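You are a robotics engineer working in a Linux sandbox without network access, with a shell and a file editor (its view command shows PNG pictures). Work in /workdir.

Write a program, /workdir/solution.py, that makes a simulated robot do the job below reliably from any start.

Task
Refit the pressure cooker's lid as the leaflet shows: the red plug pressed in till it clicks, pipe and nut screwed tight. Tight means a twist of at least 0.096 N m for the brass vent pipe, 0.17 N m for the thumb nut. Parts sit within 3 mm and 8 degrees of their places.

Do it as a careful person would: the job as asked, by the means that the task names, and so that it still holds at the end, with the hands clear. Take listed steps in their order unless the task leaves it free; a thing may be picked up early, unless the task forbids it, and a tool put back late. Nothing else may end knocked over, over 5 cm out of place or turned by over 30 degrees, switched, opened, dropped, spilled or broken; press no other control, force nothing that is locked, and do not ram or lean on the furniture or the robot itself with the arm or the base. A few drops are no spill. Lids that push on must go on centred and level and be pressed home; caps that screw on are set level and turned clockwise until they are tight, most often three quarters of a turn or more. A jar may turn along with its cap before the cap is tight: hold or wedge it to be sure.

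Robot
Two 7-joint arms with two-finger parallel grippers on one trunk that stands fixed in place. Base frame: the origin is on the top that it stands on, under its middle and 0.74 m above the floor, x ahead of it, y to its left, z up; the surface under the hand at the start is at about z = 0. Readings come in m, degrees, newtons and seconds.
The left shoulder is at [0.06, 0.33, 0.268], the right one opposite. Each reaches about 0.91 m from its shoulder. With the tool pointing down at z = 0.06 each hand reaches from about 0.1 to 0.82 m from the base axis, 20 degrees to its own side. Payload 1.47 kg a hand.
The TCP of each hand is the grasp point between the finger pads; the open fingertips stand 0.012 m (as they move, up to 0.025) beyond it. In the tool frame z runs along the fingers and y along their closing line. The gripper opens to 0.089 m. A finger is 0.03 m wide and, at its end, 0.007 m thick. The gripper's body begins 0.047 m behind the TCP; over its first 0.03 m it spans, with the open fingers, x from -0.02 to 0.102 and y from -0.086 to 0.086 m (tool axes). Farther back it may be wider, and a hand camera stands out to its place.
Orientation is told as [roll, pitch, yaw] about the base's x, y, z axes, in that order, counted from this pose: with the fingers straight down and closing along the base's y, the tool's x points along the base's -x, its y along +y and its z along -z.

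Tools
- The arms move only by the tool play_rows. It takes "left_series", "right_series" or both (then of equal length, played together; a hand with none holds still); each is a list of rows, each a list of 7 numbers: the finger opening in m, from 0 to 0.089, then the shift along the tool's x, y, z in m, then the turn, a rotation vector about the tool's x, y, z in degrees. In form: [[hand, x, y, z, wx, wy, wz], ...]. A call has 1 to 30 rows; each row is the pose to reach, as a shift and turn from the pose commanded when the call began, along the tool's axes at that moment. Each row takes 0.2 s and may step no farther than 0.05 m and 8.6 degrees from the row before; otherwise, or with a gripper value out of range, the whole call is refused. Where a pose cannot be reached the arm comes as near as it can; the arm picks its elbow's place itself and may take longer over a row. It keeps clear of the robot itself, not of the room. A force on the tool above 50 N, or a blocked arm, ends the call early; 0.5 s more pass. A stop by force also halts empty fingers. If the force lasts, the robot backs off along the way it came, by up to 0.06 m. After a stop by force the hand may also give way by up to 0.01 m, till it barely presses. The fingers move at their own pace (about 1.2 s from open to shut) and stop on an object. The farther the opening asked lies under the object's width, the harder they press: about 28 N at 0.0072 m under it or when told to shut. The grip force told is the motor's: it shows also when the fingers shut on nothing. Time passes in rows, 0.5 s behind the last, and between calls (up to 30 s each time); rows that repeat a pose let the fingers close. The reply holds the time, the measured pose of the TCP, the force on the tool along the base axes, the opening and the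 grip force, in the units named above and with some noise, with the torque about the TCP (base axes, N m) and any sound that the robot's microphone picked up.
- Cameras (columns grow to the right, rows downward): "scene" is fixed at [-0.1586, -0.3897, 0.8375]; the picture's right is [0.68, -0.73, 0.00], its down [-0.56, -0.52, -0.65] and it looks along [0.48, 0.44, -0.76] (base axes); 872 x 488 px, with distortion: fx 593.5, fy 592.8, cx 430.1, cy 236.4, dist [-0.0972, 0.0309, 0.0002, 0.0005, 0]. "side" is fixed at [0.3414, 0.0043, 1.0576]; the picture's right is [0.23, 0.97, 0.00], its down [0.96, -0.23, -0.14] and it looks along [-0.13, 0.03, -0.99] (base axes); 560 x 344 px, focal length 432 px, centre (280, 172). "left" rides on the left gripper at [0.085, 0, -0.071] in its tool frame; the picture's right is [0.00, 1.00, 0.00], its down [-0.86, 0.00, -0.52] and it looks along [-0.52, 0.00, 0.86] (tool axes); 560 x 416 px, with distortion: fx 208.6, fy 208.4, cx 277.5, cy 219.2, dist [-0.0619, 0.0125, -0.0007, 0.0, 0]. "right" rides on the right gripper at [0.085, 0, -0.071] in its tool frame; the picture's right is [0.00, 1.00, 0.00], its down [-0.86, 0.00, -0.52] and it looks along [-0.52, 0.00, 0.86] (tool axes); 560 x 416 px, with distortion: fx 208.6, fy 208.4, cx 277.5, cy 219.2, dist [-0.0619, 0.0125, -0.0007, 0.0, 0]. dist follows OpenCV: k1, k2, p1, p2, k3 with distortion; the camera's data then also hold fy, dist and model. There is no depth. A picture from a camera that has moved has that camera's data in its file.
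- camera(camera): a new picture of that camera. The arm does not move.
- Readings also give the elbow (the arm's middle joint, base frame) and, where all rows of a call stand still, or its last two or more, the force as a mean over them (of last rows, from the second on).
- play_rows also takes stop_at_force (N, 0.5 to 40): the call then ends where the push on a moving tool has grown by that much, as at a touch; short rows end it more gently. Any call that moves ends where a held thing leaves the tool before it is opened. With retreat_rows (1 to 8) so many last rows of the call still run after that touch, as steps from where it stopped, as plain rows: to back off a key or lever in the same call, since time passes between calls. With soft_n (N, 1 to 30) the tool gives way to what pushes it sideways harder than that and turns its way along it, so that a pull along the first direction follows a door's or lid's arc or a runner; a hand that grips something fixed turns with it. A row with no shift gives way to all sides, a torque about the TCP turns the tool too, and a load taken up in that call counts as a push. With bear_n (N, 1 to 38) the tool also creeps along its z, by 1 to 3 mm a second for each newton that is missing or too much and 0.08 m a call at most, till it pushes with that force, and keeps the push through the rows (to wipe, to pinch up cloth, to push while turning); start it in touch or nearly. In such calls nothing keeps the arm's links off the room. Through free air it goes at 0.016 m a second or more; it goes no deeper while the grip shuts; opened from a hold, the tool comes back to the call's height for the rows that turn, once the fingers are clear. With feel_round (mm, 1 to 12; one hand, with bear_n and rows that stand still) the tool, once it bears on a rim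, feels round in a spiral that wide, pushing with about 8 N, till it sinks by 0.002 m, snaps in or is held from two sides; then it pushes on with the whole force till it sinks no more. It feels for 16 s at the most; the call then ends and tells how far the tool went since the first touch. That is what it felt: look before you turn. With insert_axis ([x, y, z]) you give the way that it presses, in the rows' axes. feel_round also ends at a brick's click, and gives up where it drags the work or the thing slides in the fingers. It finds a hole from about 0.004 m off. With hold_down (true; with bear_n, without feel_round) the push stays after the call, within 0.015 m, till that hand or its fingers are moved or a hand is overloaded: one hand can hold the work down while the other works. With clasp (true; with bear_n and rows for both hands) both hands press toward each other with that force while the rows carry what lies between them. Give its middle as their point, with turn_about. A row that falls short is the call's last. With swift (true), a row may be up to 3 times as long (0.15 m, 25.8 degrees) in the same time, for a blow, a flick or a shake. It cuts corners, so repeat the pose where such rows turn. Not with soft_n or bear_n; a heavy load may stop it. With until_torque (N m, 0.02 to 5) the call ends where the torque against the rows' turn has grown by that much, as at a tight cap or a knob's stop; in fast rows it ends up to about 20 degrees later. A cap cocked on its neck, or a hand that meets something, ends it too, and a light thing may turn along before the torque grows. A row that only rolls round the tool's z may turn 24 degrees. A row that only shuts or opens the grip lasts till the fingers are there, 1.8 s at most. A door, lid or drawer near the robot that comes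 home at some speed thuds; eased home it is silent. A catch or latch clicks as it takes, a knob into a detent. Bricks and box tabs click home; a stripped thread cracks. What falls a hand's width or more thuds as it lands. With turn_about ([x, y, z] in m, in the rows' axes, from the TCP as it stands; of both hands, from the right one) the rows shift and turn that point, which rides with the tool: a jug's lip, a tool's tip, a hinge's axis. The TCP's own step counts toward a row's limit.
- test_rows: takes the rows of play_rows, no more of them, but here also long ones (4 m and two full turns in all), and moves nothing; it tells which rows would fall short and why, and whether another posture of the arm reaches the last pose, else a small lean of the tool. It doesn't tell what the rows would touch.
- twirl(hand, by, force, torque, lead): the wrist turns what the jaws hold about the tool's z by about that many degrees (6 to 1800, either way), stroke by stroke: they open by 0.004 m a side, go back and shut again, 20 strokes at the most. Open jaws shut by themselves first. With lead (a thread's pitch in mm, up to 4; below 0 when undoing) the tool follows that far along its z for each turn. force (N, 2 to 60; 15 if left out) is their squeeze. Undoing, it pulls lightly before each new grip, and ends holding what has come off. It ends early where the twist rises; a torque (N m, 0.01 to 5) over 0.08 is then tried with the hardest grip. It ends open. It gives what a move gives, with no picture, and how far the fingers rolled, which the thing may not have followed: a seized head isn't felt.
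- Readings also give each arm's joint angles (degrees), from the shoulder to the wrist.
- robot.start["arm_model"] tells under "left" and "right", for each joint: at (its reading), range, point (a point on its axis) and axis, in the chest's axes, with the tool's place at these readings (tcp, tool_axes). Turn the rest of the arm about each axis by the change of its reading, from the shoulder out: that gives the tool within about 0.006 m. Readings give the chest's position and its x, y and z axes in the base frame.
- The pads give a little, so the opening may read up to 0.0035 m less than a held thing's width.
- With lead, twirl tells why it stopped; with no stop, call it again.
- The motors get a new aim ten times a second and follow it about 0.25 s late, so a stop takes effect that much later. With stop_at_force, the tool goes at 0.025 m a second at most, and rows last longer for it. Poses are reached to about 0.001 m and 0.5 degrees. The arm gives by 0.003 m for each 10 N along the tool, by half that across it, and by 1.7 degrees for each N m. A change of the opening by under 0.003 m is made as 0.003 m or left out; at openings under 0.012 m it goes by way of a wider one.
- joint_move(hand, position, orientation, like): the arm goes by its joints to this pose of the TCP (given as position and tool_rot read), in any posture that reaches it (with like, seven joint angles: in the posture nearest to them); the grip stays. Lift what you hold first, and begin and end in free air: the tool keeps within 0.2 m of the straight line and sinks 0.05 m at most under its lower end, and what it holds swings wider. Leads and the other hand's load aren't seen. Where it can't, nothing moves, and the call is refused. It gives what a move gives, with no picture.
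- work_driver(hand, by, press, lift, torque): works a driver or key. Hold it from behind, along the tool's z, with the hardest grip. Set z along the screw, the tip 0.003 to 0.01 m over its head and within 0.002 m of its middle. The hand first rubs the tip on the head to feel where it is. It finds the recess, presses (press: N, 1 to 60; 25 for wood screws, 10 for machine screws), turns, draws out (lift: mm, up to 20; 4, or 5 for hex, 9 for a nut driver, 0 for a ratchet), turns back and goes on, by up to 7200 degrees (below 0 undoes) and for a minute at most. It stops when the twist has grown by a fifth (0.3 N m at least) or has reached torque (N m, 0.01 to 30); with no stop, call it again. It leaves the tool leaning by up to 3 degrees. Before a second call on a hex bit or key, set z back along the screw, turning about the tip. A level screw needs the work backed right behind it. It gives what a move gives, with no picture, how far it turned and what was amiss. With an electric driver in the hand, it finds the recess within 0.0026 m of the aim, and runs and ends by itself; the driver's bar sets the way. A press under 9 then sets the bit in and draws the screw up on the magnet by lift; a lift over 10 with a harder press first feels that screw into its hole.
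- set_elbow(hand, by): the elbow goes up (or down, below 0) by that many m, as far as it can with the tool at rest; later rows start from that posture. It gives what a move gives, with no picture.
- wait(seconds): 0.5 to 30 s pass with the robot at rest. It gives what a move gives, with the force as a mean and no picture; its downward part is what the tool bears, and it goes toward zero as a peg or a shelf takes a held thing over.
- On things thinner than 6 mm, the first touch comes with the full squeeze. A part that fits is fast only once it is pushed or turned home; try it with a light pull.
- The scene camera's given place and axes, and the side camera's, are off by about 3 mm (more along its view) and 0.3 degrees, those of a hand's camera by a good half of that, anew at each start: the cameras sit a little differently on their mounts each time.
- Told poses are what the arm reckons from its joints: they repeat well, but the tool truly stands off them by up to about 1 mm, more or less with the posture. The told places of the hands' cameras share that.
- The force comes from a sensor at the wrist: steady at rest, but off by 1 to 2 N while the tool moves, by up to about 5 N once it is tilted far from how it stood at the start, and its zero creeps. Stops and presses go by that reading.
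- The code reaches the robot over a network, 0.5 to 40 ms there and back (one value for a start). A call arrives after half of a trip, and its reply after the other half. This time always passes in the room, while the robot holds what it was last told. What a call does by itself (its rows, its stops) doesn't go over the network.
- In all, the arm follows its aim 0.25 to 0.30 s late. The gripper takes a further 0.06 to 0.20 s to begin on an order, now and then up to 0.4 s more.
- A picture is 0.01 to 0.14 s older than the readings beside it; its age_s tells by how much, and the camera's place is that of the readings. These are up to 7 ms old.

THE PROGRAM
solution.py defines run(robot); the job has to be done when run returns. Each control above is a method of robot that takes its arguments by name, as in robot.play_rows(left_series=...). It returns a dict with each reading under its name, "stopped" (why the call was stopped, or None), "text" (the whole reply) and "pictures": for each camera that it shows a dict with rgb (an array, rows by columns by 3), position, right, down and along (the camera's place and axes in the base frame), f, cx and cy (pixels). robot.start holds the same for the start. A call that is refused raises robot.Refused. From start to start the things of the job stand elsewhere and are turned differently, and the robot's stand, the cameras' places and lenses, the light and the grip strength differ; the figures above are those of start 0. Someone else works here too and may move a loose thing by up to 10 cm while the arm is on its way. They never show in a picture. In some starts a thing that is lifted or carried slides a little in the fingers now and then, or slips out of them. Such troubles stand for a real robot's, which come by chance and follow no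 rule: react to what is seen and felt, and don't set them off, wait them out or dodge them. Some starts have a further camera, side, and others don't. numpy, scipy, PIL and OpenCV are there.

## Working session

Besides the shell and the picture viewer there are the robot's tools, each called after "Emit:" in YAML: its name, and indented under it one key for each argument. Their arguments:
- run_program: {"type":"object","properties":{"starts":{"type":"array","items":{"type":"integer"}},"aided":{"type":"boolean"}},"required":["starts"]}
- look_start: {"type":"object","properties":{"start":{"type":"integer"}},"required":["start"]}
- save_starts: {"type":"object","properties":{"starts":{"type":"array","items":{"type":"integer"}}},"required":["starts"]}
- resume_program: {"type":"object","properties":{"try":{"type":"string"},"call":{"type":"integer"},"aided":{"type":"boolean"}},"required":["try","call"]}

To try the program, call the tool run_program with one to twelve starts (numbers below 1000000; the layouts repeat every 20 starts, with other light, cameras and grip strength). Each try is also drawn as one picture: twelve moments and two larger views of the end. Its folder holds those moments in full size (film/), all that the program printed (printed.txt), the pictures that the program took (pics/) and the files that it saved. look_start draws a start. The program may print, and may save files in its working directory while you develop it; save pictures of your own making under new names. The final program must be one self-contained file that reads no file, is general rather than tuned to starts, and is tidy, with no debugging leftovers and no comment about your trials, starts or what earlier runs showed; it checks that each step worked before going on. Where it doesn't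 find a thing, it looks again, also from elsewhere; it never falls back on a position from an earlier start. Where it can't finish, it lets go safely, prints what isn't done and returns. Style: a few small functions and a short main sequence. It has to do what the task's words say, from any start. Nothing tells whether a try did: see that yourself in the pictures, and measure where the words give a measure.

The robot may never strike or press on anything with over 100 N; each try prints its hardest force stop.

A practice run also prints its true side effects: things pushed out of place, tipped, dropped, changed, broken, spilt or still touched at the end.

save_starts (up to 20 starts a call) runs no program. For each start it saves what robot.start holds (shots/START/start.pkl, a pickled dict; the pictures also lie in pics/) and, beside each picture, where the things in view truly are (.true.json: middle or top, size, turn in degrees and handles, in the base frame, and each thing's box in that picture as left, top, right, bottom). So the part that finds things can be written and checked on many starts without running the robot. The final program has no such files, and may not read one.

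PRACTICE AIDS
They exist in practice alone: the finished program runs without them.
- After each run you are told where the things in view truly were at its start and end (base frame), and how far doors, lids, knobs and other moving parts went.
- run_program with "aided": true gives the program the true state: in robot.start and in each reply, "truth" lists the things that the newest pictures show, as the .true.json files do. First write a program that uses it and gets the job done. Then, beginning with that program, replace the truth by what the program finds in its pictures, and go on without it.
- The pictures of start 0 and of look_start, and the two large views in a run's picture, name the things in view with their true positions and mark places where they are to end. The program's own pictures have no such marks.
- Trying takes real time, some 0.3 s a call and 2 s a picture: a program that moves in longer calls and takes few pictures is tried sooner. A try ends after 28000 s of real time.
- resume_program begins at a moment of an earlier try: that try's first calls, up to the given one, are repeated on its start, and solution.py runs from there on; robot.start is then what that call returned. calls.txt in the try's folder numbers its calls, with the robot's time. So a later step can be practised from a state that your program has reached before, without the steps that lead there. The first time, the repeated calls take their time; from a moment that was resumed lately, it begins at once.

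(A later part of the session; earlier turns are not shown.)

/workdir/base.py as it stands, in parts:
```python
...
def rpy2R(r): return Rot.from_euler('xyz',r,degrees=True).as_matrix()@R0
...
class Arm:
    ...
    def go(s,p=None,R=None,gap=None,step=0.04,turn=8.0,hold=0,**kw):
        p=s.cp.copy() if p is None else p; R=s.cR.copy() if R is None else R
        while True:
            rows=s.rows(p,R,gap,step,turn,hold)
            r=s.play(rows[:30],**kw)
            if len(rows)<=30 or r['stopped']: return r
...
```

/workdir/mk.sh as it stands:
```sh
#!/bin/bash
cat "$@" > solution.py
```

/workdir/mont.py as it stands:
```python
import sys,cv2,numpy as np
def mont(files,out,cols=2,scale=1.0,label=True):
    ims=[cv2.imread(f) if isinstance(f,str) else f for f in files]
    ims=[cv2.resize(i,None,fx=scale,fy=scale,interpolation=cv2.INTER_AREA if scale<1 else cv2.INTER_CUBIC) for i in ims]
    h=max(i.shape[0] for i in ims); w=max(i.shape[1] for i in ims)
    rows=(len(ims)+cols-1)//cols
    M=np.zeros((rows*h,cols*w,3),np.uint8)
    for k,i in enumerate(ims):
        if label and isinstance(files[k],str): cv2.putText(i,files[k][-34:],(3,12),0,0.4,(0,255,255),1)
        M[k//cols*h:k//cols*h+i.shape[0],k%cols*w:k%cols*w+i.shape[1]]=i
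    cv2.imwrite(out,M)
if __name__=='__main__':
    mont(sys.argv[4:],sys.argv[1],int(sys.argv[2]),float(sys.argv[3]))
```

Emit:
run_program:
  starts: [0]

```text
start 0: the program ran to its end; ended at 67 s after 59 calls; force stops 0; side effects: none; picture: runs/005_start0/film.png
truly, at the start (base frame, m): small cooker lid middle [0.222, -0.067, 0.03], turned 116.0 degrees; yellow pressure pin middle [0.385, 0.144, 0.011], turned 44.0 degrees; valve weight middle [0.385, 0.229, 0.016], turned -109.0 degrees; black lid handle middle [0.407, -0.168, 0.008], turned 101.0 degrees; red safety plug middle [0.236, 0.083, 0.01], turned 117.0 degrees; brass vent pipe middle [0.272, 0.383, 0.01], turned -157.0 degrees; thumb nut middle [0.287, -0.224, 0.007], turned 157.0 degrees; leaflet middle [0.558, 0.029, 0.133], turned -90.0 degrees; valve board middle [0.23, 0.27, 0.009], turned -90.0 degrees
truly, at the end (base frame, m): small cooker lid middle [0.222, -0.067, 0.03], turned 116.0 degrees; yellow pressure pin middle [0.385, 0.144, 0.011], turned 44.0 degrees; valve weight middle [0.385, 0.229, 0.016], turned -109.0 degrees; black lid handle middle [0.407, -0.168, 0.008], turned 101.0 degrees; red safety plug middle [0.236, 0.083, 0.01], turned 117.0 degrees; brass vent pipe middle [0.272, 0.383, 0.01], turned -157.0 degrees; thumb nut middle [0.287, -0.224, 0.007], turned 157.0 degrees; valve board middle [0.23, 0.27, 0.009], turned -90.0 degrees; leaflet middle [0.564, 0.03, 0.133], turned -89.0 degrees
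[0.287, -0.224, 0.007] [ 0.3376 -0.2239  0.0474] [ 0.3374 -0.224   0.0476] [ -0.1 -34.8  -0.1] [  61.8  -20.4  -47.9  171.8 -121.4   25.3  -51.7] None
[0.287, -0.224, 0.007] [ 0.361  -0.2245  0.0394] [ 0.3612 -0.224   0.0394] [  0. -20.   0.] [ 56.   -7.8 -48.4 164.5 -85.3   8.2 -89.3] None
[0.415, -0.21, 0.01] [ 0.4675 -0.2617  0.0527] [ 0.4674 -0.2624  0.0524] [  0.  -19.9 -44.8] [ 55.7   7.1 -42.7 147.5 -36.8  20.4 -87.6] None
[0.407, -0.168, 0.01] [ 0.492  -0.168   0.0791] [ 0.492 -0.168  0.079] [ 0.  -0.1 -0.2] [  68.    17.2  -47.9  129.2   19.7   40.7 -173.6] None
[0.222, -0.067, 0.035] [ 0.2392 -0.0563  0.0859] [ 0.2396 -0.0568  0.0856] [ -0.2 -35.3  30.1] [ 47.  -19.2   7.3 168.1 -97.2  11.7 -61.5] None
[0.222, -0.067, 0.035] [ 0.2827 -0.0315  0.0888] [ 0.283  -0.0318  0.0884] [  0.1 -15.1  30.2] [  78.1  -10.9  -26.6  158.3  -31.1   20.  -130.6] None
[0.196, -0.013, 0.035] [0.2306 0.0076 0.0758] [0.2309 0.0072 0.0756] [  0.1 -35.   29.9] [ 56.6  -6.1   7.7 157.4 -93.7  18.1 -56.4] None
[0.222, -0.067, 0.035] [ 0.2223 -0.0299  0.0871] [ 0.222  -0.03    0.0866] [ -0.  -25.2  89.9] [ 118.   -50.6  -83.   164.1  -78.2   29.5 -166. ] None
[0.236, 0.083, 0.01] [0.2815 0.083  0.0452] [0.2814 0.083  0.0456] [ -0.1 -35.1  -0.1] [ 46.8  -5.   10.4 162.  -85.9  28.  -42.6] None
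[0.385, 0.144, 0.011] [0.4075 0.1044 0.0462] [0.4077 0.1047 0.0466] [  0.1 -35.2 -60.1] [ 118.3  -48.2 -111.4  147.1 -114.4   12.7 -135. ] None
[0.385, 0.229, 0.016] [0.4196 0.2087 0.0564] [0.4199 0.2088 0.0566] [ -0.1 -35.  -30. ] [  94.3  -41.1  -99.4  155.8 -127.    19.1 -103. ] None
[0.272, 0.383, 0.01] [0.3545 0.2655 0.1513] [0.301  0.3147 0.0424] [  1.4 -26.4 -51.1] [  70.8 -115.6  -71.   166.5  -81.5   93.1 -175.7] None
[0.272, 0.383, 0.01] [0.339  0.2789 0.264 ] [0.2956 0.3274 0.0506] [  1.2 -36.5 -50.7] [  74.5 -116.   -46.5  160.9  -60.8   91.8 -175.2] None
[0.23, 0.27, 0.018] [0.3696 0.2289 0.2652] [0.3105 0.27   0.0514] [ -0.8 -16.6  17.2] [  72.2  -52.6  -35.   147.   -43.4   75.2 -105.9] None
```

```bash
cd /workdir; python3 - <<'E'
import cv2,glob,numpy as np
from mont import mont
f=sorted(glob.glob('runs/005_start0/pics/*.png'))
f=[x for x in f if '000_' not in x]
print(f)
R=lambda x:cv2.rotate(cv2.imread(x),cv2.ROTATE_180)
mont([R(x)[100:] for x in f[:6]],'v/a.png',2,1.7)
mont([R(x)[100:] for x in f[6:12]],'v/b.png',2,1.7)
E
```

```text
['runs/005_start0/pics/004_right.png', 'runs/005_start0/pics/009_right.png', 'runs/005_start0/pics/014_right.png', 'runs/005_start0/pics/019_right.png', 'runs/005_start0/pics/024_right.png', 'runs/005_start0/pics/028_right.png', 'runs/005_start0/pics/033_right.png', 'runs/005_start0/pics/038_right.png', 'runs/005_start0/pics/045_left.png', 'runs/005_start0/pics/050_left.png', 'runs/005_start0/pics/055_left.png', 'runs/005_start0/pics/059_left.png', 'runs/005_start0/pics/064_left.png', 'runs/005_start0/pics/069_left.png']
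```

View /workdir/v/a.png

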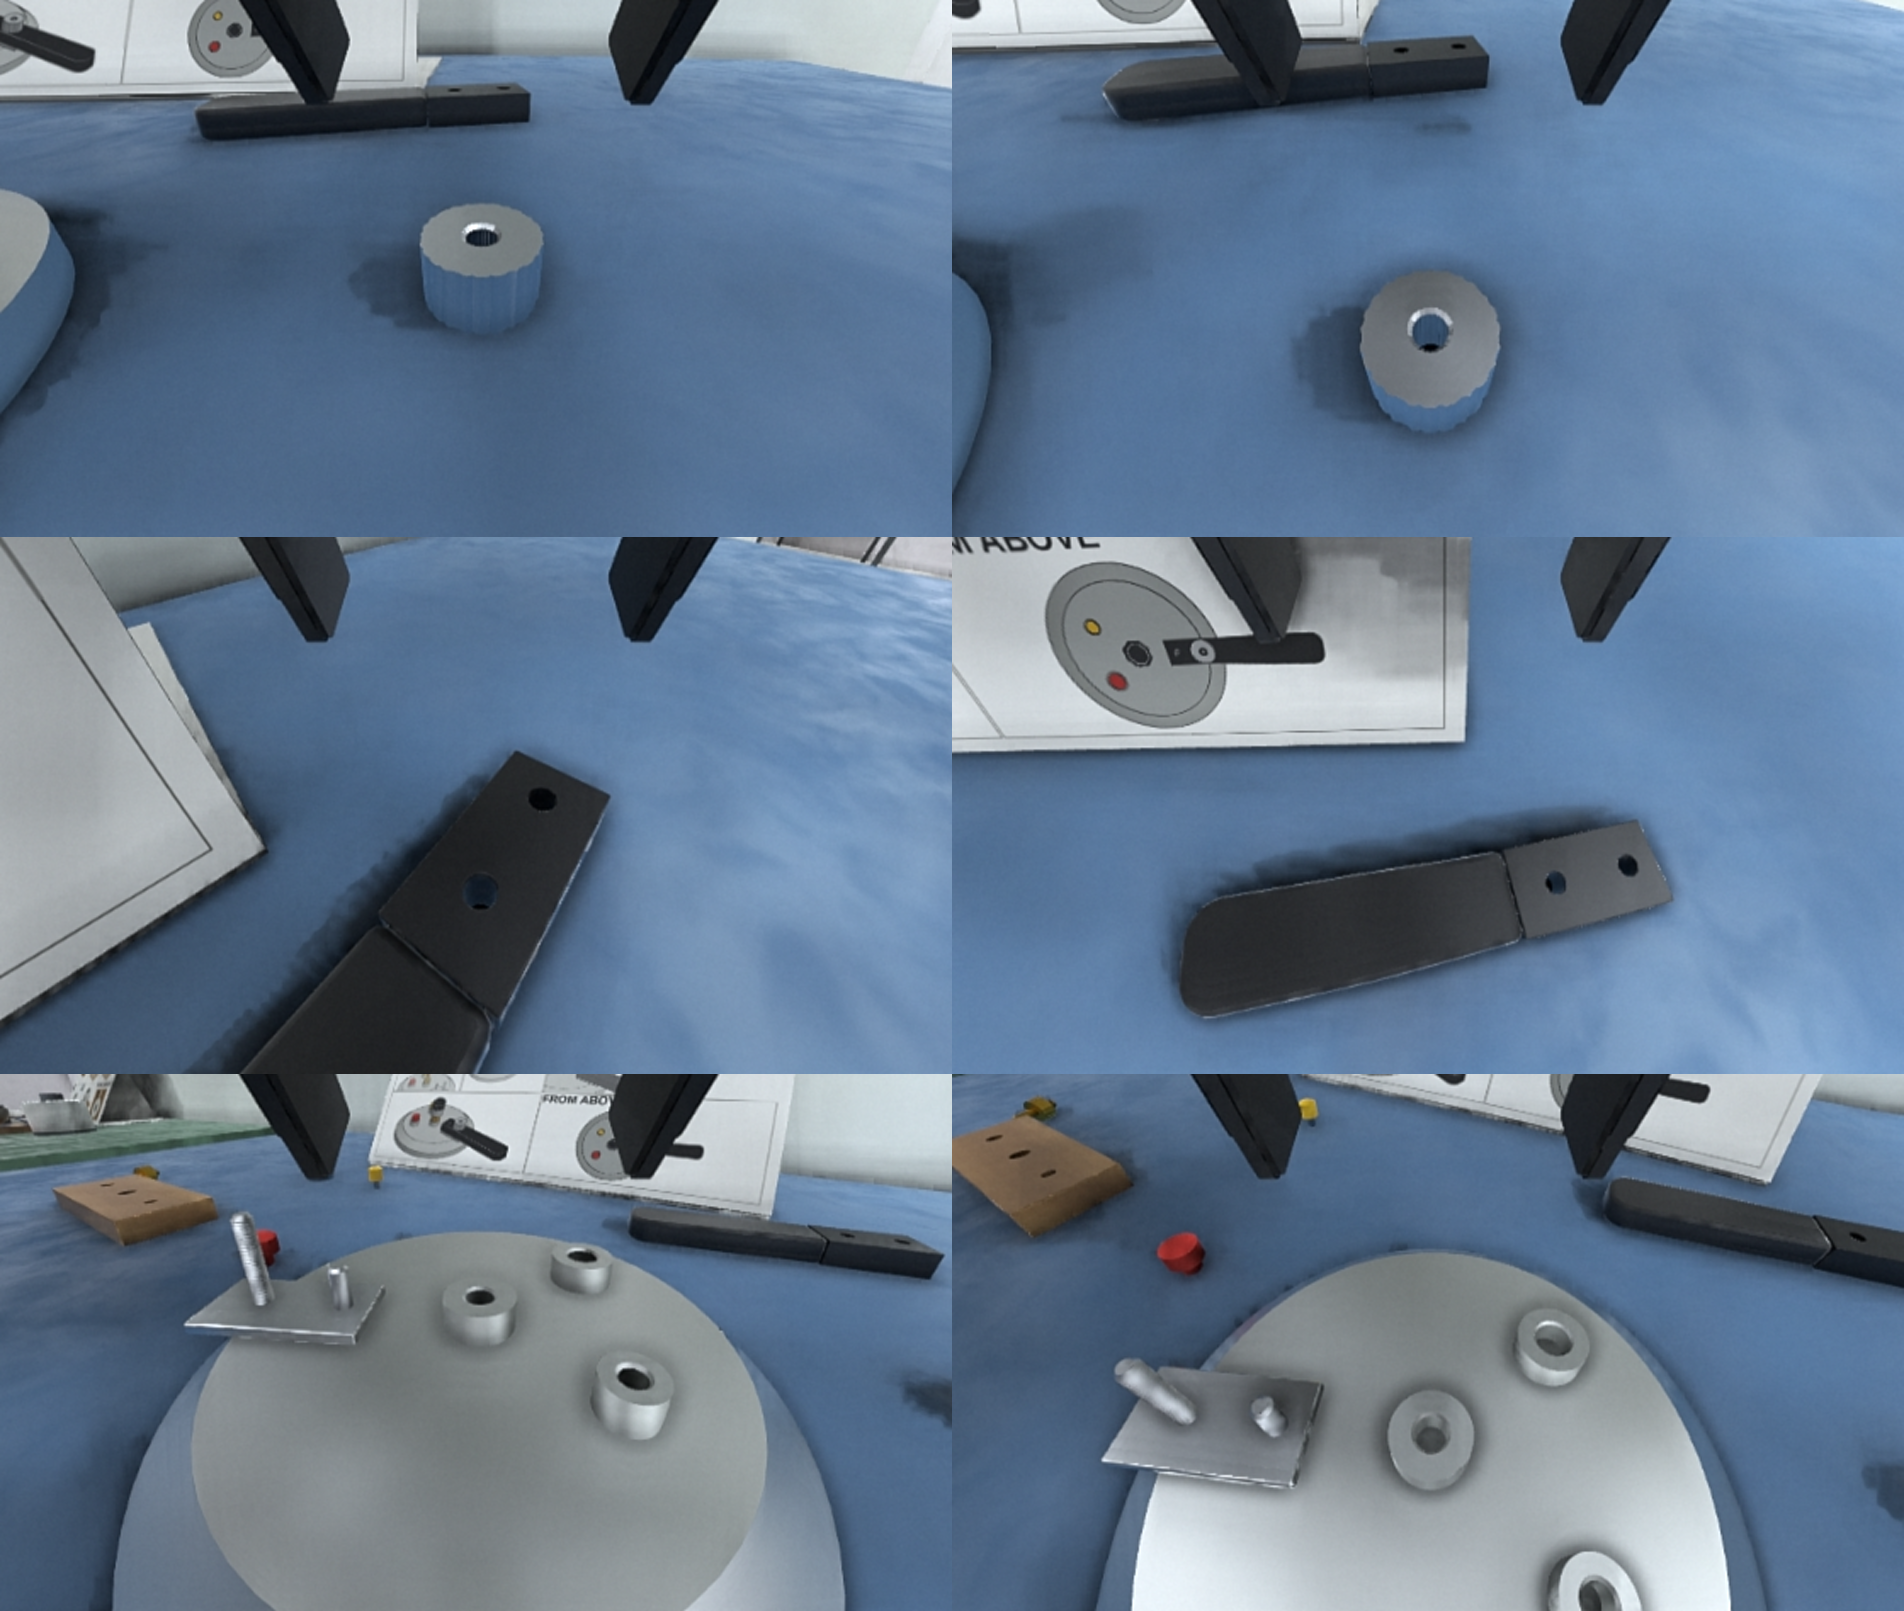

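View /workdir/v/b.png

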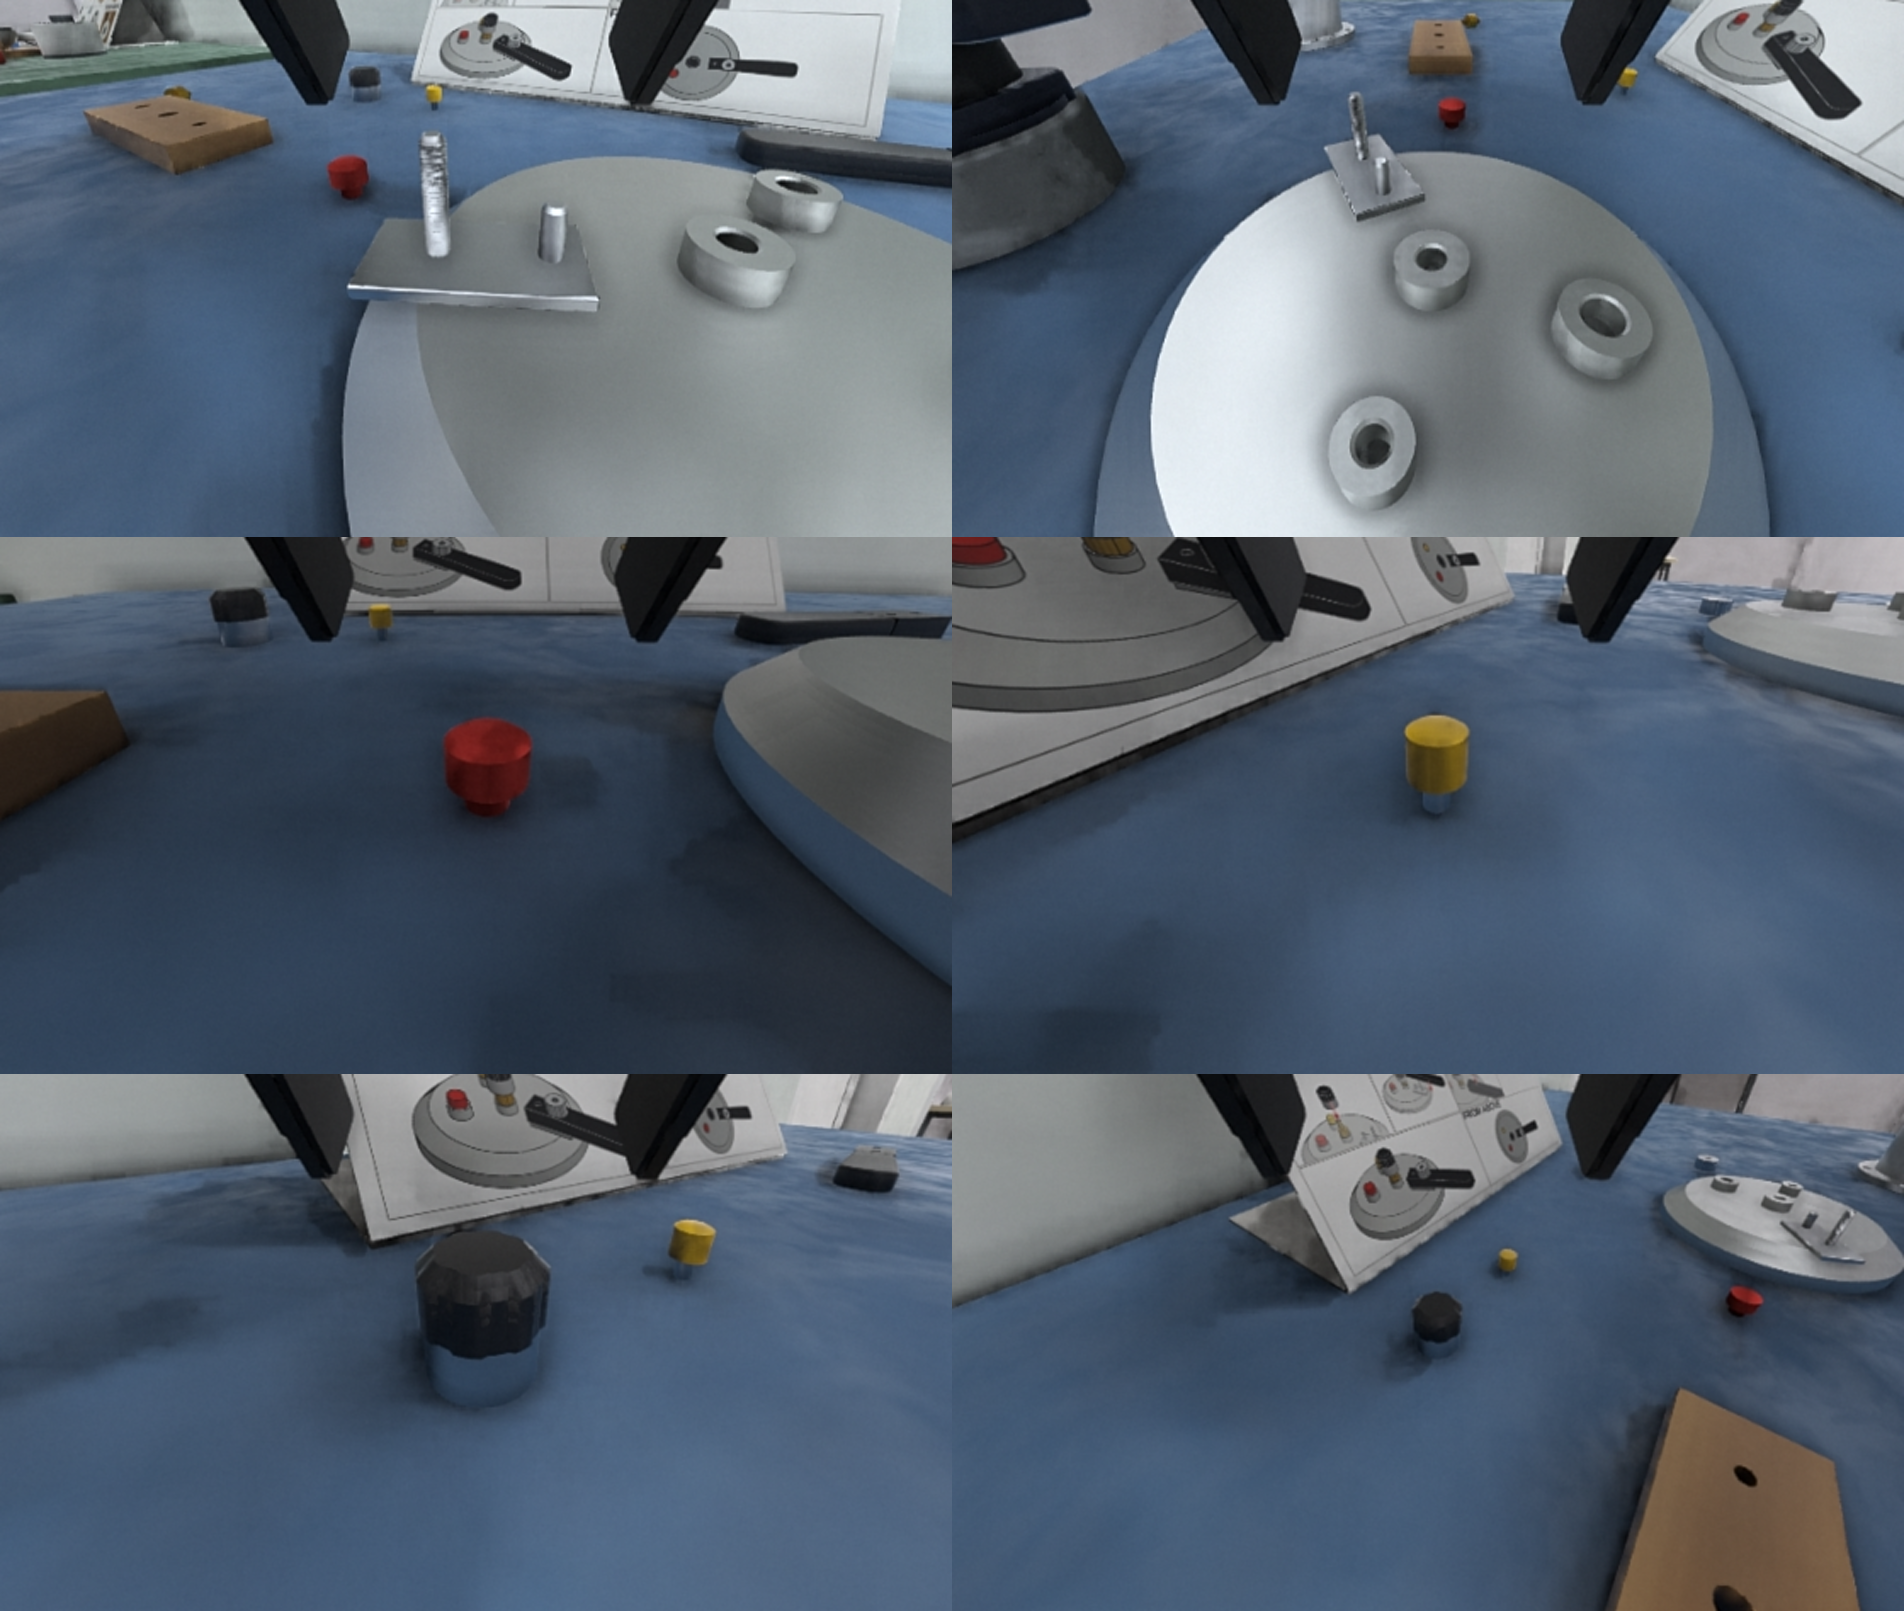

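```bash
cd /workdir; cat > vis.py <<'E'
import numpy as np, cv2, json, glob
from scipy.spatial.transform import Rotation as Rot
from scipy.ndimage import map_coordinates
def load(f):
    d=json.load(open(f[:-4]+'.json')); d['rgb']=cv2.imread(f)[:,:,::-1].copy(); return d
class Cam:
    def __init__(s,pic,corr=np.zeros(6)):
        s.pic=pic; s.rgb=pic['rgb']
        A=np.array([pic['right'],pic['down'],pic['along']],float).T
        u,_,vt=np.linalg.svd(A); A=u@vt
        s.p=np.array(pic['position'],float)+A@corr[:3]; s.R=A@Rot.from_rotvec(corr[3:]).as_matrix()
        s.f=np.array([pic['f'],pic.get('fy',pic['f'])]); s.c=np.array([pic['cx'],pic['cy']]); s.d=np.array(pic.get('dist',np.zeros(5)),float)
    def proj(s,P):
        q=(np.asarray(P,float)-s.p)@s.R; x=q[...,0]/q[...,2]; y=q[...,1]/q[...,2]
        k1,k2,p1,p2,k3=s.d; r=x*x+y*y; g=1+r*(k1+r*(k2+r*k3))
        return np.stack([x*g+2*p1*x*y+p2*(r+2*x*x),y*g+p1*(r+2*y*y)+2*p2*x*y],-1)*s.f+s.c
    def ray(s,uv):
        K=np.array([[s.f[0],0,s.c[0]],[0,s.f[1],s.c[1]],[0,0,1]])
        n=cv2.undistortPointsIter(np.array(uv,float).reshape(-1,1,2),K,s.d,None,None,(3,50,1e-9)).reshape(-1,2)
        return (np.c_[n,np.ones(len(n))]@s.R.T).reshape(np.shape(uv)[:-1]+(3,))
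    def onz(s,uv,z):
        d=s.ray(uv); return s.p+d*((z-s.p[2])/d[...,2:])
def tri(obs):
    A=np.zeros((3,3)); b=np.zeros(3)
    for c,uv in obs:
        d=c.ray(uv); d/=np.linalg.norm(d); M=np.eye(3)-np.outer(d,d); A+=M; b+=M@c.p
    return np.linalg.solve(A,b)
E
cat > t1.py <<'E'
from vis import *
np.set_printoptions(precision=4,suppress=True)
f=[x for x in sorted(glob.glob('runs/005_start0/pics/*.png')) if '000_' not in x]
C=[Cam(load(x)) for x in f]
def px(k,x,y):
    kk=k%6; x-=952*(kk%2); y-=537*(kk//2)
    return C[k],[559-((x+.5)/1.7-.5),415-(100+(y+.5)/1.7-.5)]
a=np.radians(116); Rl=np.array([[np.cos(a),-np.sin(a),0],[np.sin(a),np.cos(a),0],[0,0,1]])
pts={'centre':[px(4,480,1296),px(5,1431,1433),px(6,737,239),px(7,1431,256)],
'plug':[px(4,581,1254),px(5,1553,1338),px(6,795,184),px(7,1603,316)],
'pin':[px(4,633,1377),px(7,1373,441)],
'stud':[px(4,241,1215),px(6,432,135),px(7,1356,96),px(5,1128,1366)],
'peg':[px(4,338,1268),px(6,555,207),px(7,1382,160),px(5,1264,1406)],
'c1':[px(4,185,1324),px(6,349,287),px(5,1102,1460),px(7,1324,147)],
'c2':[px(4,356,1336),px(6,598,297),px(5,1295,1481),px(7,1357,212)],
'c3':[px(4,385,1286),px(5,1323,1384),px(7,1424,195)]}
c=tri(pts['centre']); print(c)
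for k,o in pts.items():
    P=tri(o); print(k,P,(P-c*[1,1,0])@Rl,[np.round(cc.proj(P)-uv,1) for cc,uv in o])
E
python3 t1.py
```

```text
[ 0.221  -0.066   0.0359]
centre [ 0.221  -0.066   0.0359] [0.     0.     0.0359] [array([0.2, 0.3]), array([-0.3,  0.4]), array([-0.6, -1.2]), array([-0.1,  0.5])]
plug [ 0.264  -0.0852  0.0358] [-0.036  -0.0302  0.0358] [array([-0.5, -0.5]), array([0. , 0.3]), array([-0.7, -1. ]), array([-0.2,  2.1])]
pin [ 0.21   -0.1115  0.0353] [-0.0361  0.0298  0.0353] [array([-0.5, -0.4]), array([-0.2,  0.8])]
stud [ 0.1907 -0.0027  0.0593] [ 0.0702 -0.0006  0.0593] [array([-0.3, -0.3]), array([-0.1, -1.5]), array([0.2, 1.2]), array([-0.6, -0. ])]
peg [ 0.2027 -0.0271  0.0431] [ 0.043  -0.0007  0.0431] [array([-0.1,  0.3]), array([-0.2, -0.2]), array([ 0.3, -0.4]), array([0.3, 0.6])]
c1 [0.1705 0.0069 0.0293] [0.0876 0.0134 0.0293] [array([ 0.4, -0.2]), array([ 0.2, -0.7]), array([-1.4, -0.1]), array([-0.1,  0.8])]
c2 [ 0.1945 -0.0408  0.0294] [0.0343 0.0127 0.0294] [array([0.5, 1.1]), array([-0.6, -0.8]), array([ 0.6, -0. ]), array([-0.2, -0.8])]
c3 [ 0.2181 -0.0297  0.0292] [ 0.0339 -0.0133  0.0292] [array([-0. , -0.3]), array([-0.4,  0.4]), array([0.3, 0.2])]
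```

```bash
cd /workdir; cat > e3.py <<'E'
def trow(A,poses):
    return [[A.gap,*map(float,A.cR.T@(np.array(p)-A.cp)),*map(float,Rot.from_matrix(A.cR.T@R).as_rotvec(degrees=True))] for p,R in poses]
def run(robot):
    np.set_printoptions(suppress=True)
    L=Arm(robot,'left'); Rr=Arm(robot,'right')
    Rr.go([0.3,-0.45,0.3])
    for xy,yaw in (([0.109,0.249],0),([0.162,0.354],90),([0.162,0.354],0),([0.226,0.513],0),([0.092,0.019],0),([0.092,0.019],90),([0.092,0.019],180),([0.3,0.0],-90),([0.3,-0.3],0)):
        R=rpy2R([0,0,yaw]); t=time.time()
        r=robot.test_rows(left_series=trow(L,[([*xy,0.15],R),([*xy,0.015],R)]))
        print(xy,yaw,{k:v for k,v in r.items() if k not in('pictures',)},time.time()-t)
    # look at the left gripper with the right camera
    L.go([0.33,0.08,0.16]); 
    r=Rr.go([0.33,-0.17,0.20],rpy2R([0,-45,90])); print(Rr.p,Rr.q)
    for yaw in (0,45,90,180):
        L.go(R=rpy2R([0,0,yaw]),hold=1); print(L.q); robot.camera(camera='right')
    L.go(R=rpy2R([0,0,90])); L.go([0.35,0.25,0.3],rpy2R([0,0,0]))
    Rr.go([0.3,-0.1,0.25],rpy2R([0,0,90]))
    Rr.go([0.22,0.0,0.16],rpy2R([0,-35,179]),hold=1); print(Rr.p,Rr.q); robot.camera(camera='right')
    Rr.go([0.22,-0.15,0.25],rpy2R([0,-50,140]),hold=1); print(Rr.p,Rr.q); robot.camera(camera='right')
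E
./mk.sh base.py e3.py
```

```text
(no output)
```

Emit:
run_program:
  starts: [0]

```text
start 0: the program ran to its end; ended at 28 s after 27 calls; force stops 0; side effects: none; picture: runs/006_start0/film.png
truly, at the start (base frame, m): small cooker lid middle [0.222, -0.067, 0.03], turned 116.0 degrees; yellow pressure pin middle [0.385, 0.144, 0.011], turned 44.0 degrees; valve weight middle [0.385, 0.229, 0.016], turned -109.0 degrees; black lid handle middle [0.407, -0.168, 0.008], turned 101.0 degrees; red safety plug middle [0.236, 0.083, 0.01], turned 117.0 degrees; brass vent pipe middle [0.272, 0.383, 0.01], turned -157.0 degrees; thumb nut middle [0.287, -0.224, 0.007], turned 157.0 degrees; leaflet middle [0.558, 0.029, 0.133], turned -90.0 degrees; valve board middle [0.23, 0.27, 0.009], turned -90.0 degrees
truly, at the end (base frame, m): small cooker lid middle [0.222, -0.067, 0.03], turned 116.0 degrees; yellow pressure pin middle [0.385, 0.144, 0.011], turned 44.0 degrees; valve weight middle [0.385, 0.229, 0.016], turned -109.0 degrees; black lid handle middle [0.407, -0.168, 0.008], turned 101.0 degrees; red safety plug middle [0.236, 0.083, 0.01], turned 117.0 degrees; brass vent pipe middle [0.272, 0.383, 0.01], turned -157.0 degrees; thumb nut middle [0.287, -0.224, 0.007], turned 157.0 degrees; valve board middle [0.23, 0.27, 0.009], turned -90.0 degrees; leaflet middle [0.558, 0.029, 0.133], turned -90.0 degrees
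51 m and 13.0 degrees; no clear posture reaches the last pose from here)", 'left hand would fall short': "row 1, 2 (row 1: the arm would meet the robot's body; short by 0.051 m and 13.0 degrees; no clear posture reaches the last pose from here)"} 0.3624382019042969
[0.162, 0.354] 0 {'stopped': None, 'text': "left hand would fall short: row 1, 2 (row 1: the arm would meet the robot's body; short by 0.108 m and 0.0 degrees; no clear posture reaches the last pose from here)", 'left hand would fall short': "row 1, 2 (row 1: the arm would meet the robot's body; short by 0.108 m and 0.0 degrees; no clear posture reaches the last pose from here)"} 0.31239914894104004
[0.226, 0.513] 0 {'stopped': None, 'text': 'every row is in reach', 'every row is in reach': ''} 0.08720755577087402
[0.092, 0.019] 0 {'stopped': None, 'text': "left hand would fall short: row 2 (row 2: the arm would meet the robot's body; short by 0.132 m and 0.0 degrees; no clear posture reaches the last pose from here; it does with the tool turned by [-30.0, 0.0, 0.0] degrees about the base axes)", 'left hand would fall short': "row 2 (row 2: the arm would meet the robot's body; short by 0.132 m and 0.0 degrees; no clear posture reaches the last pose from here; it does with the tool turned by [-30.0, 0.0, 0.0] degrees about the base axes)"} 0.4613833427429199
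[0.092, 0.019] 90 {'stopped': None, 'text': "left hand would fall short: row 2 (row 2: the arm would meet the robot's body; short by 0.052 m and 0.0 degrees; no clear posture reaches the last pose from here)", 'left hand would fall short': "row 2 (row 2: the arm would meet the robot's body; short by 0.052 m and 0.0 degrees; no clear posture reaches the last pose from here)"} 0.47353696823120117
[0.092, 0.019] 180 {'stopped': None, 'text': 'every row is in reach', 'every row is in reach': ''} 0.10083246231079102
[0.3, 0.0] -90 {'stopped': None, 'text': 'every row is in reach', 'every row is in reach': ''} 0.09178447723388672
[0.3, -0.3] 0 {'stopped': None, 'text': 'every row is in reach', 'every row is in reach': ''} 0.08635592460632324
[ 0.3193 -0.2699  0.2374] [  80.5 -115.8  -50.8  155.9  -55.6   99.5 -175.4]
[  74.8  -16.8  -31.2  143.7  -11.1   51.3 -128.4]
[ 67.3 -15.7 -23.9 143.8  -8.1  50.9 -85.7]
[ 62.8 -15.3 -19.6 143.8  -6.5  50.9 -42.1]
[ 52.1 -14.6  -9.2 144.   -2.9  50.4  44.9]
[ 0.319  -0.1316  0.2206] [ 147.9 -115.9  -47.6  122.   -57.7  130.3 -175.3]
[ 0.2123 -0.12    0.3594] [ 138.2  -87.9  -28.4  137.1  -45.2  108.9 -134.9]
```

```bash
cd /workdir; head -c 900 runs/006_start0/printed.txt; python3 - <<'E'
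import cv2,glob,numpy as np
from mont import mont
f=sorted(glob.glob('runs/006_start0/pics/*.png'))
f=[x for x in f if '000_' not in x]
print(f)
R=lambda x:cv2.rotate(cv2.imread(x),cv2.ROTATE_180)
mont([R(x) for x in f[:6]],'v/a.png',3,1.1)
E
```

```text
[0.109, 0.249] 0 {'stopped': None, 'text': "left hand would fall short: row 1, 2 (row 1: the arm would meet the robot's body; short by 0.05 m and 0.0 degrees; no clear posture reaches the last pose from here)", 'left hand would fall short': "row 1, 2 (row 1: the arm would meet the robot's body; short by 0.05 m and 0.0 degrees; no clear posture reaches the last pose from here)"} 0.3272397518157959
[0.162, 0.354] 90 {'stopped': None, 'text': "left hand would fall short: row 1, 2 (row 1: the arm would meet the robot's body; short by 0.051 m and 13.0 degrees; no clear posture reaches the last pose from here)", 'left hand would fall short': "row 1, 2 (row 1: the arm would meet the robot's body; short by 0.051 m and 13.0 degrees; no clear posture reaches the last pose from here)"} 0.3624382019042969
[0.162, 0.354] 0 {'stopped': None, 'text': "left hand would fall short: row 1, 2 (row 1: the ar['runs/006_start0/pics/015_right.png', 'runs/006_start0/pics/017_right.png', 'runs/006_start0/pics/019_right.png', 'runs/006_start0/pics/022_right.png', 'runs/006_start0/pics/028_right.png', 'runs/006_start0/pics/031_right.png']
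```

View /workdir/v/a.png

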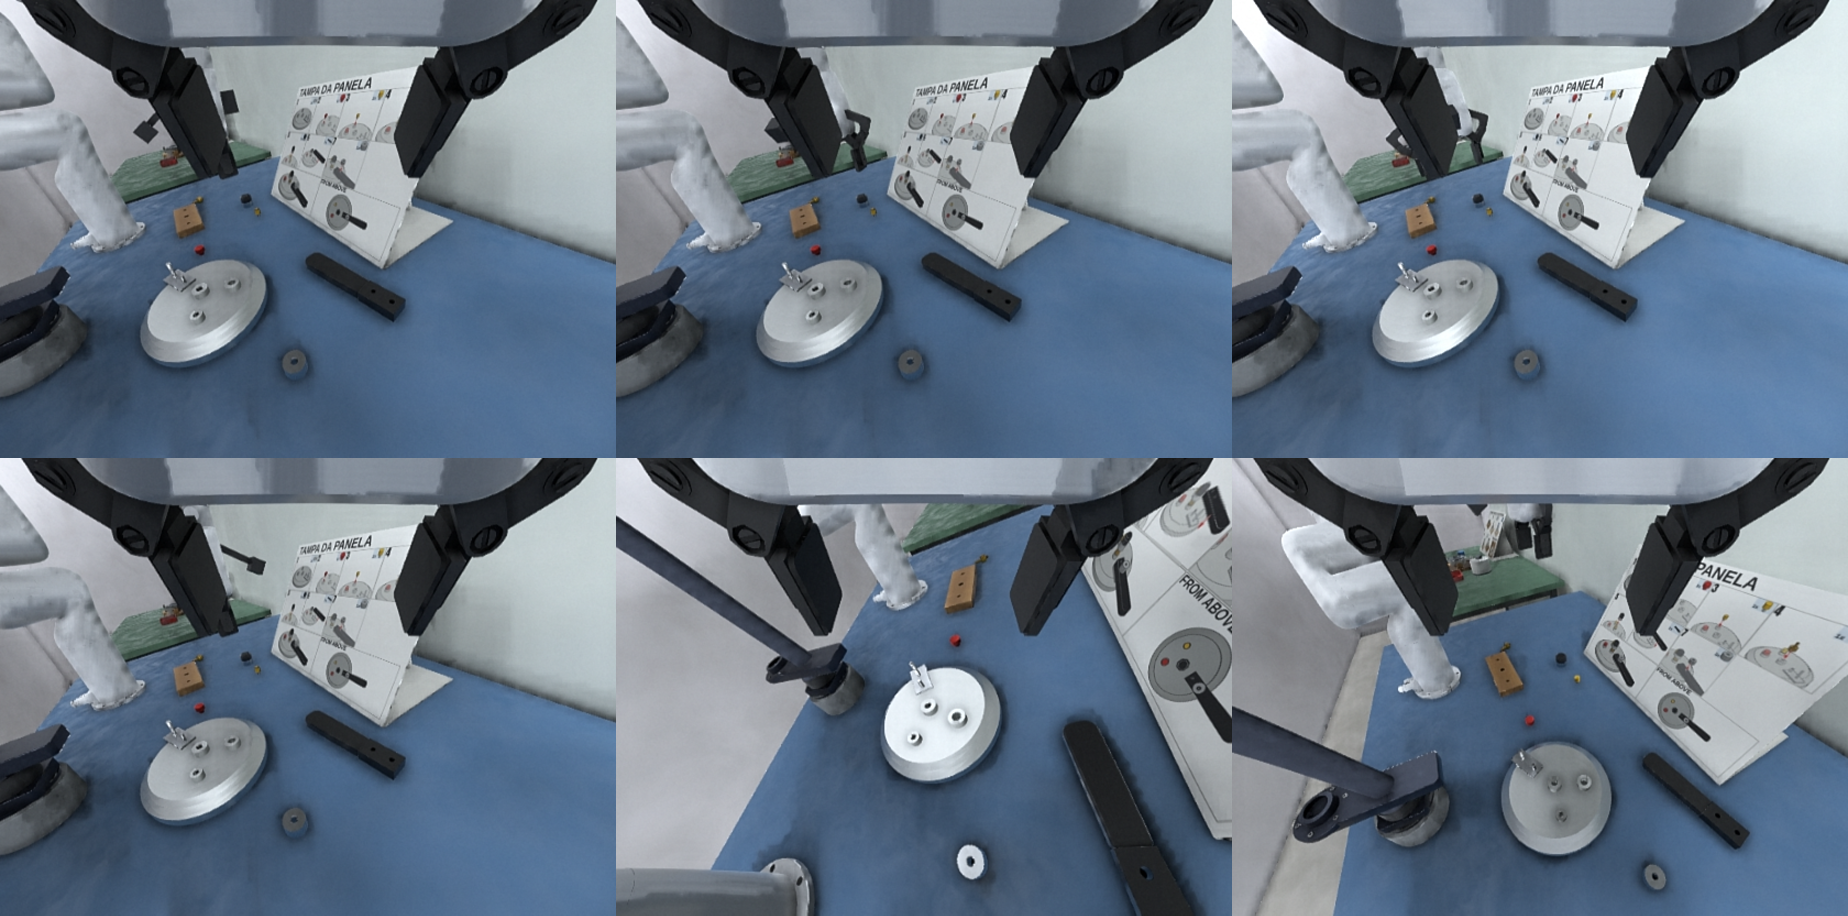

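View /workdir/runs/006_start0/film.png

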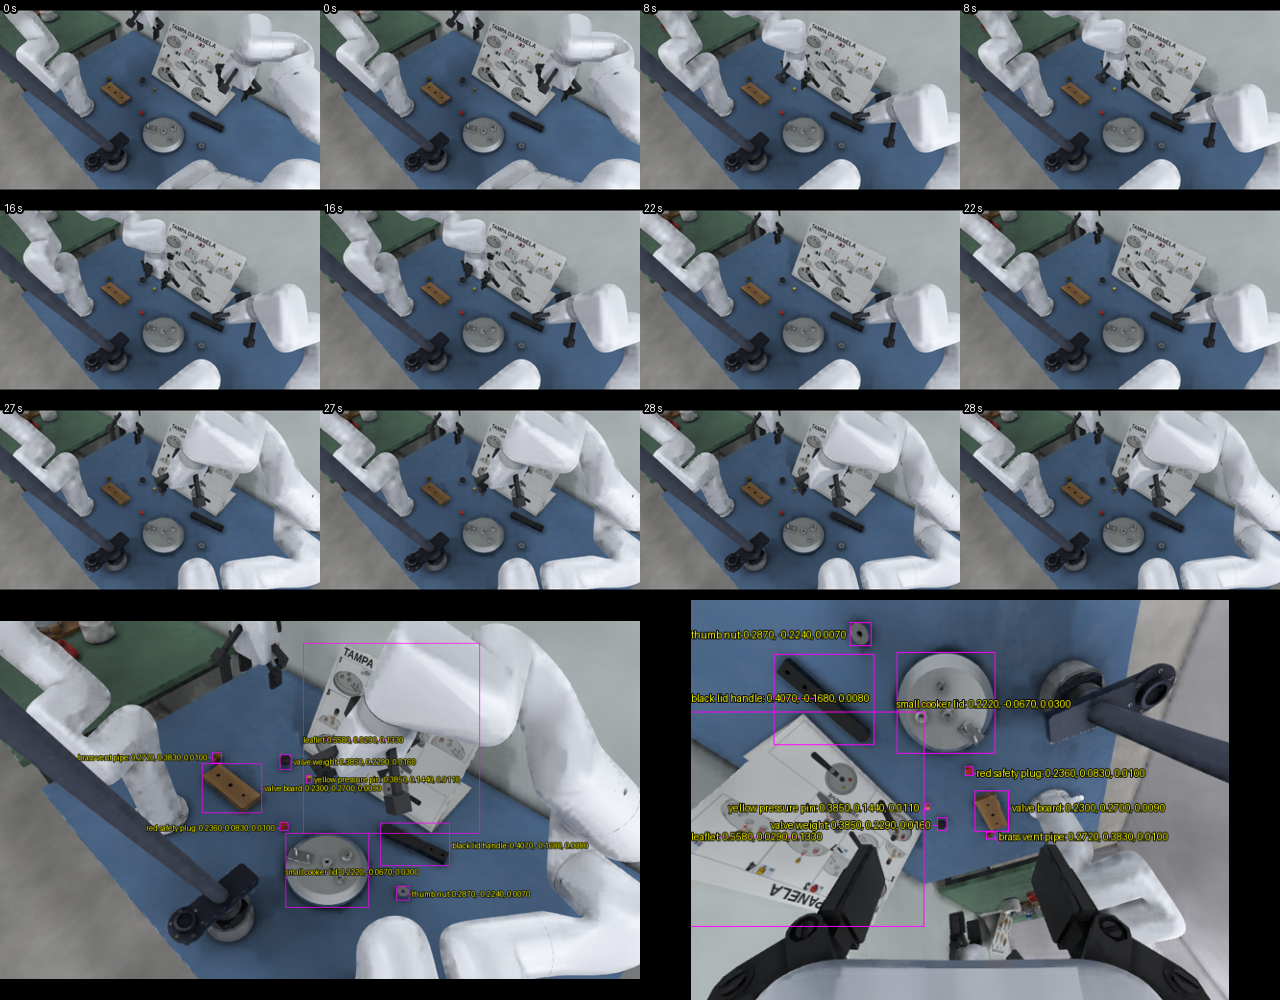

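```bash
cd /workdir; cat > t2.py <<'E'
from vis import *
import pickle
from base import rpy2R
from mont import mont
out=[]
def box(im,c,p,R,lo,hi,col,S,o):
    V=np.array([[x,y,z] for x in (lo[0],hi[0]) for y in (lo[1],hi[1]) for z in (lo[2],hi[2])])
    u=(c.proj(p+V@R.T)+.5-o)*S
    for i in range(8):
        for b in (1,2,4):
            if not i&b: cv2.line(im,tuple(u[i].astype(int)),tuple(u[i|b].astype(int)),col,1)
for s,h in ((5,'right'),(2,'left'),(4,'left'),(6,'right'),(13,'left'),(11,'right'),(9,'right'),(15,'left')):
    st=pickle.load(open(f'shots/{s}/start.pkl','rb')); c=Cam(st['pictures']['scene'])
    p=np.array(st[h+'_position']); R=rpy2R(st[h+'_tool_rot'])
    u=c.proj(p+[0,0,0.09]); W=130; S=1.9
    o=(u-W).astype(int); big=cv2.copyMakeBorder(c.rgb[:,:,::-1],300,300,300,300,0)
    im=cv2.resize(big[o[1]+300:o[1]+300+2*W,o[0]+300:o[0]+300+2*W],None,fx=S,fy=S,interpolation=cv2.INTER_CUBIC)
    box(im,c,p,R,(-.015,.0445,-.047),(.015,.056,.012),(0,255,0),S,o)
    box(im,c,p,R,(-.015,-.056,-.047),(.015,-.0445,.012),(0,255,0),S,o)
    box(im,c,p,R,(.07,-.017,-.1),(.112,.017,-.06),(0,255,255),S,o)
    box(im,c,p,R,(-.075,-.025,-.15),(-.045,.025,-.10),(0,0,255),S,o)
    box(im,c,p,R,(-.038,-.05,-.15),(.038,.05,-.047),(255,0,0),S,o)
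    out.append(im)
mont(out,'v/a.png',4)
E
python3 t2.py
```

```text
(no output)
```

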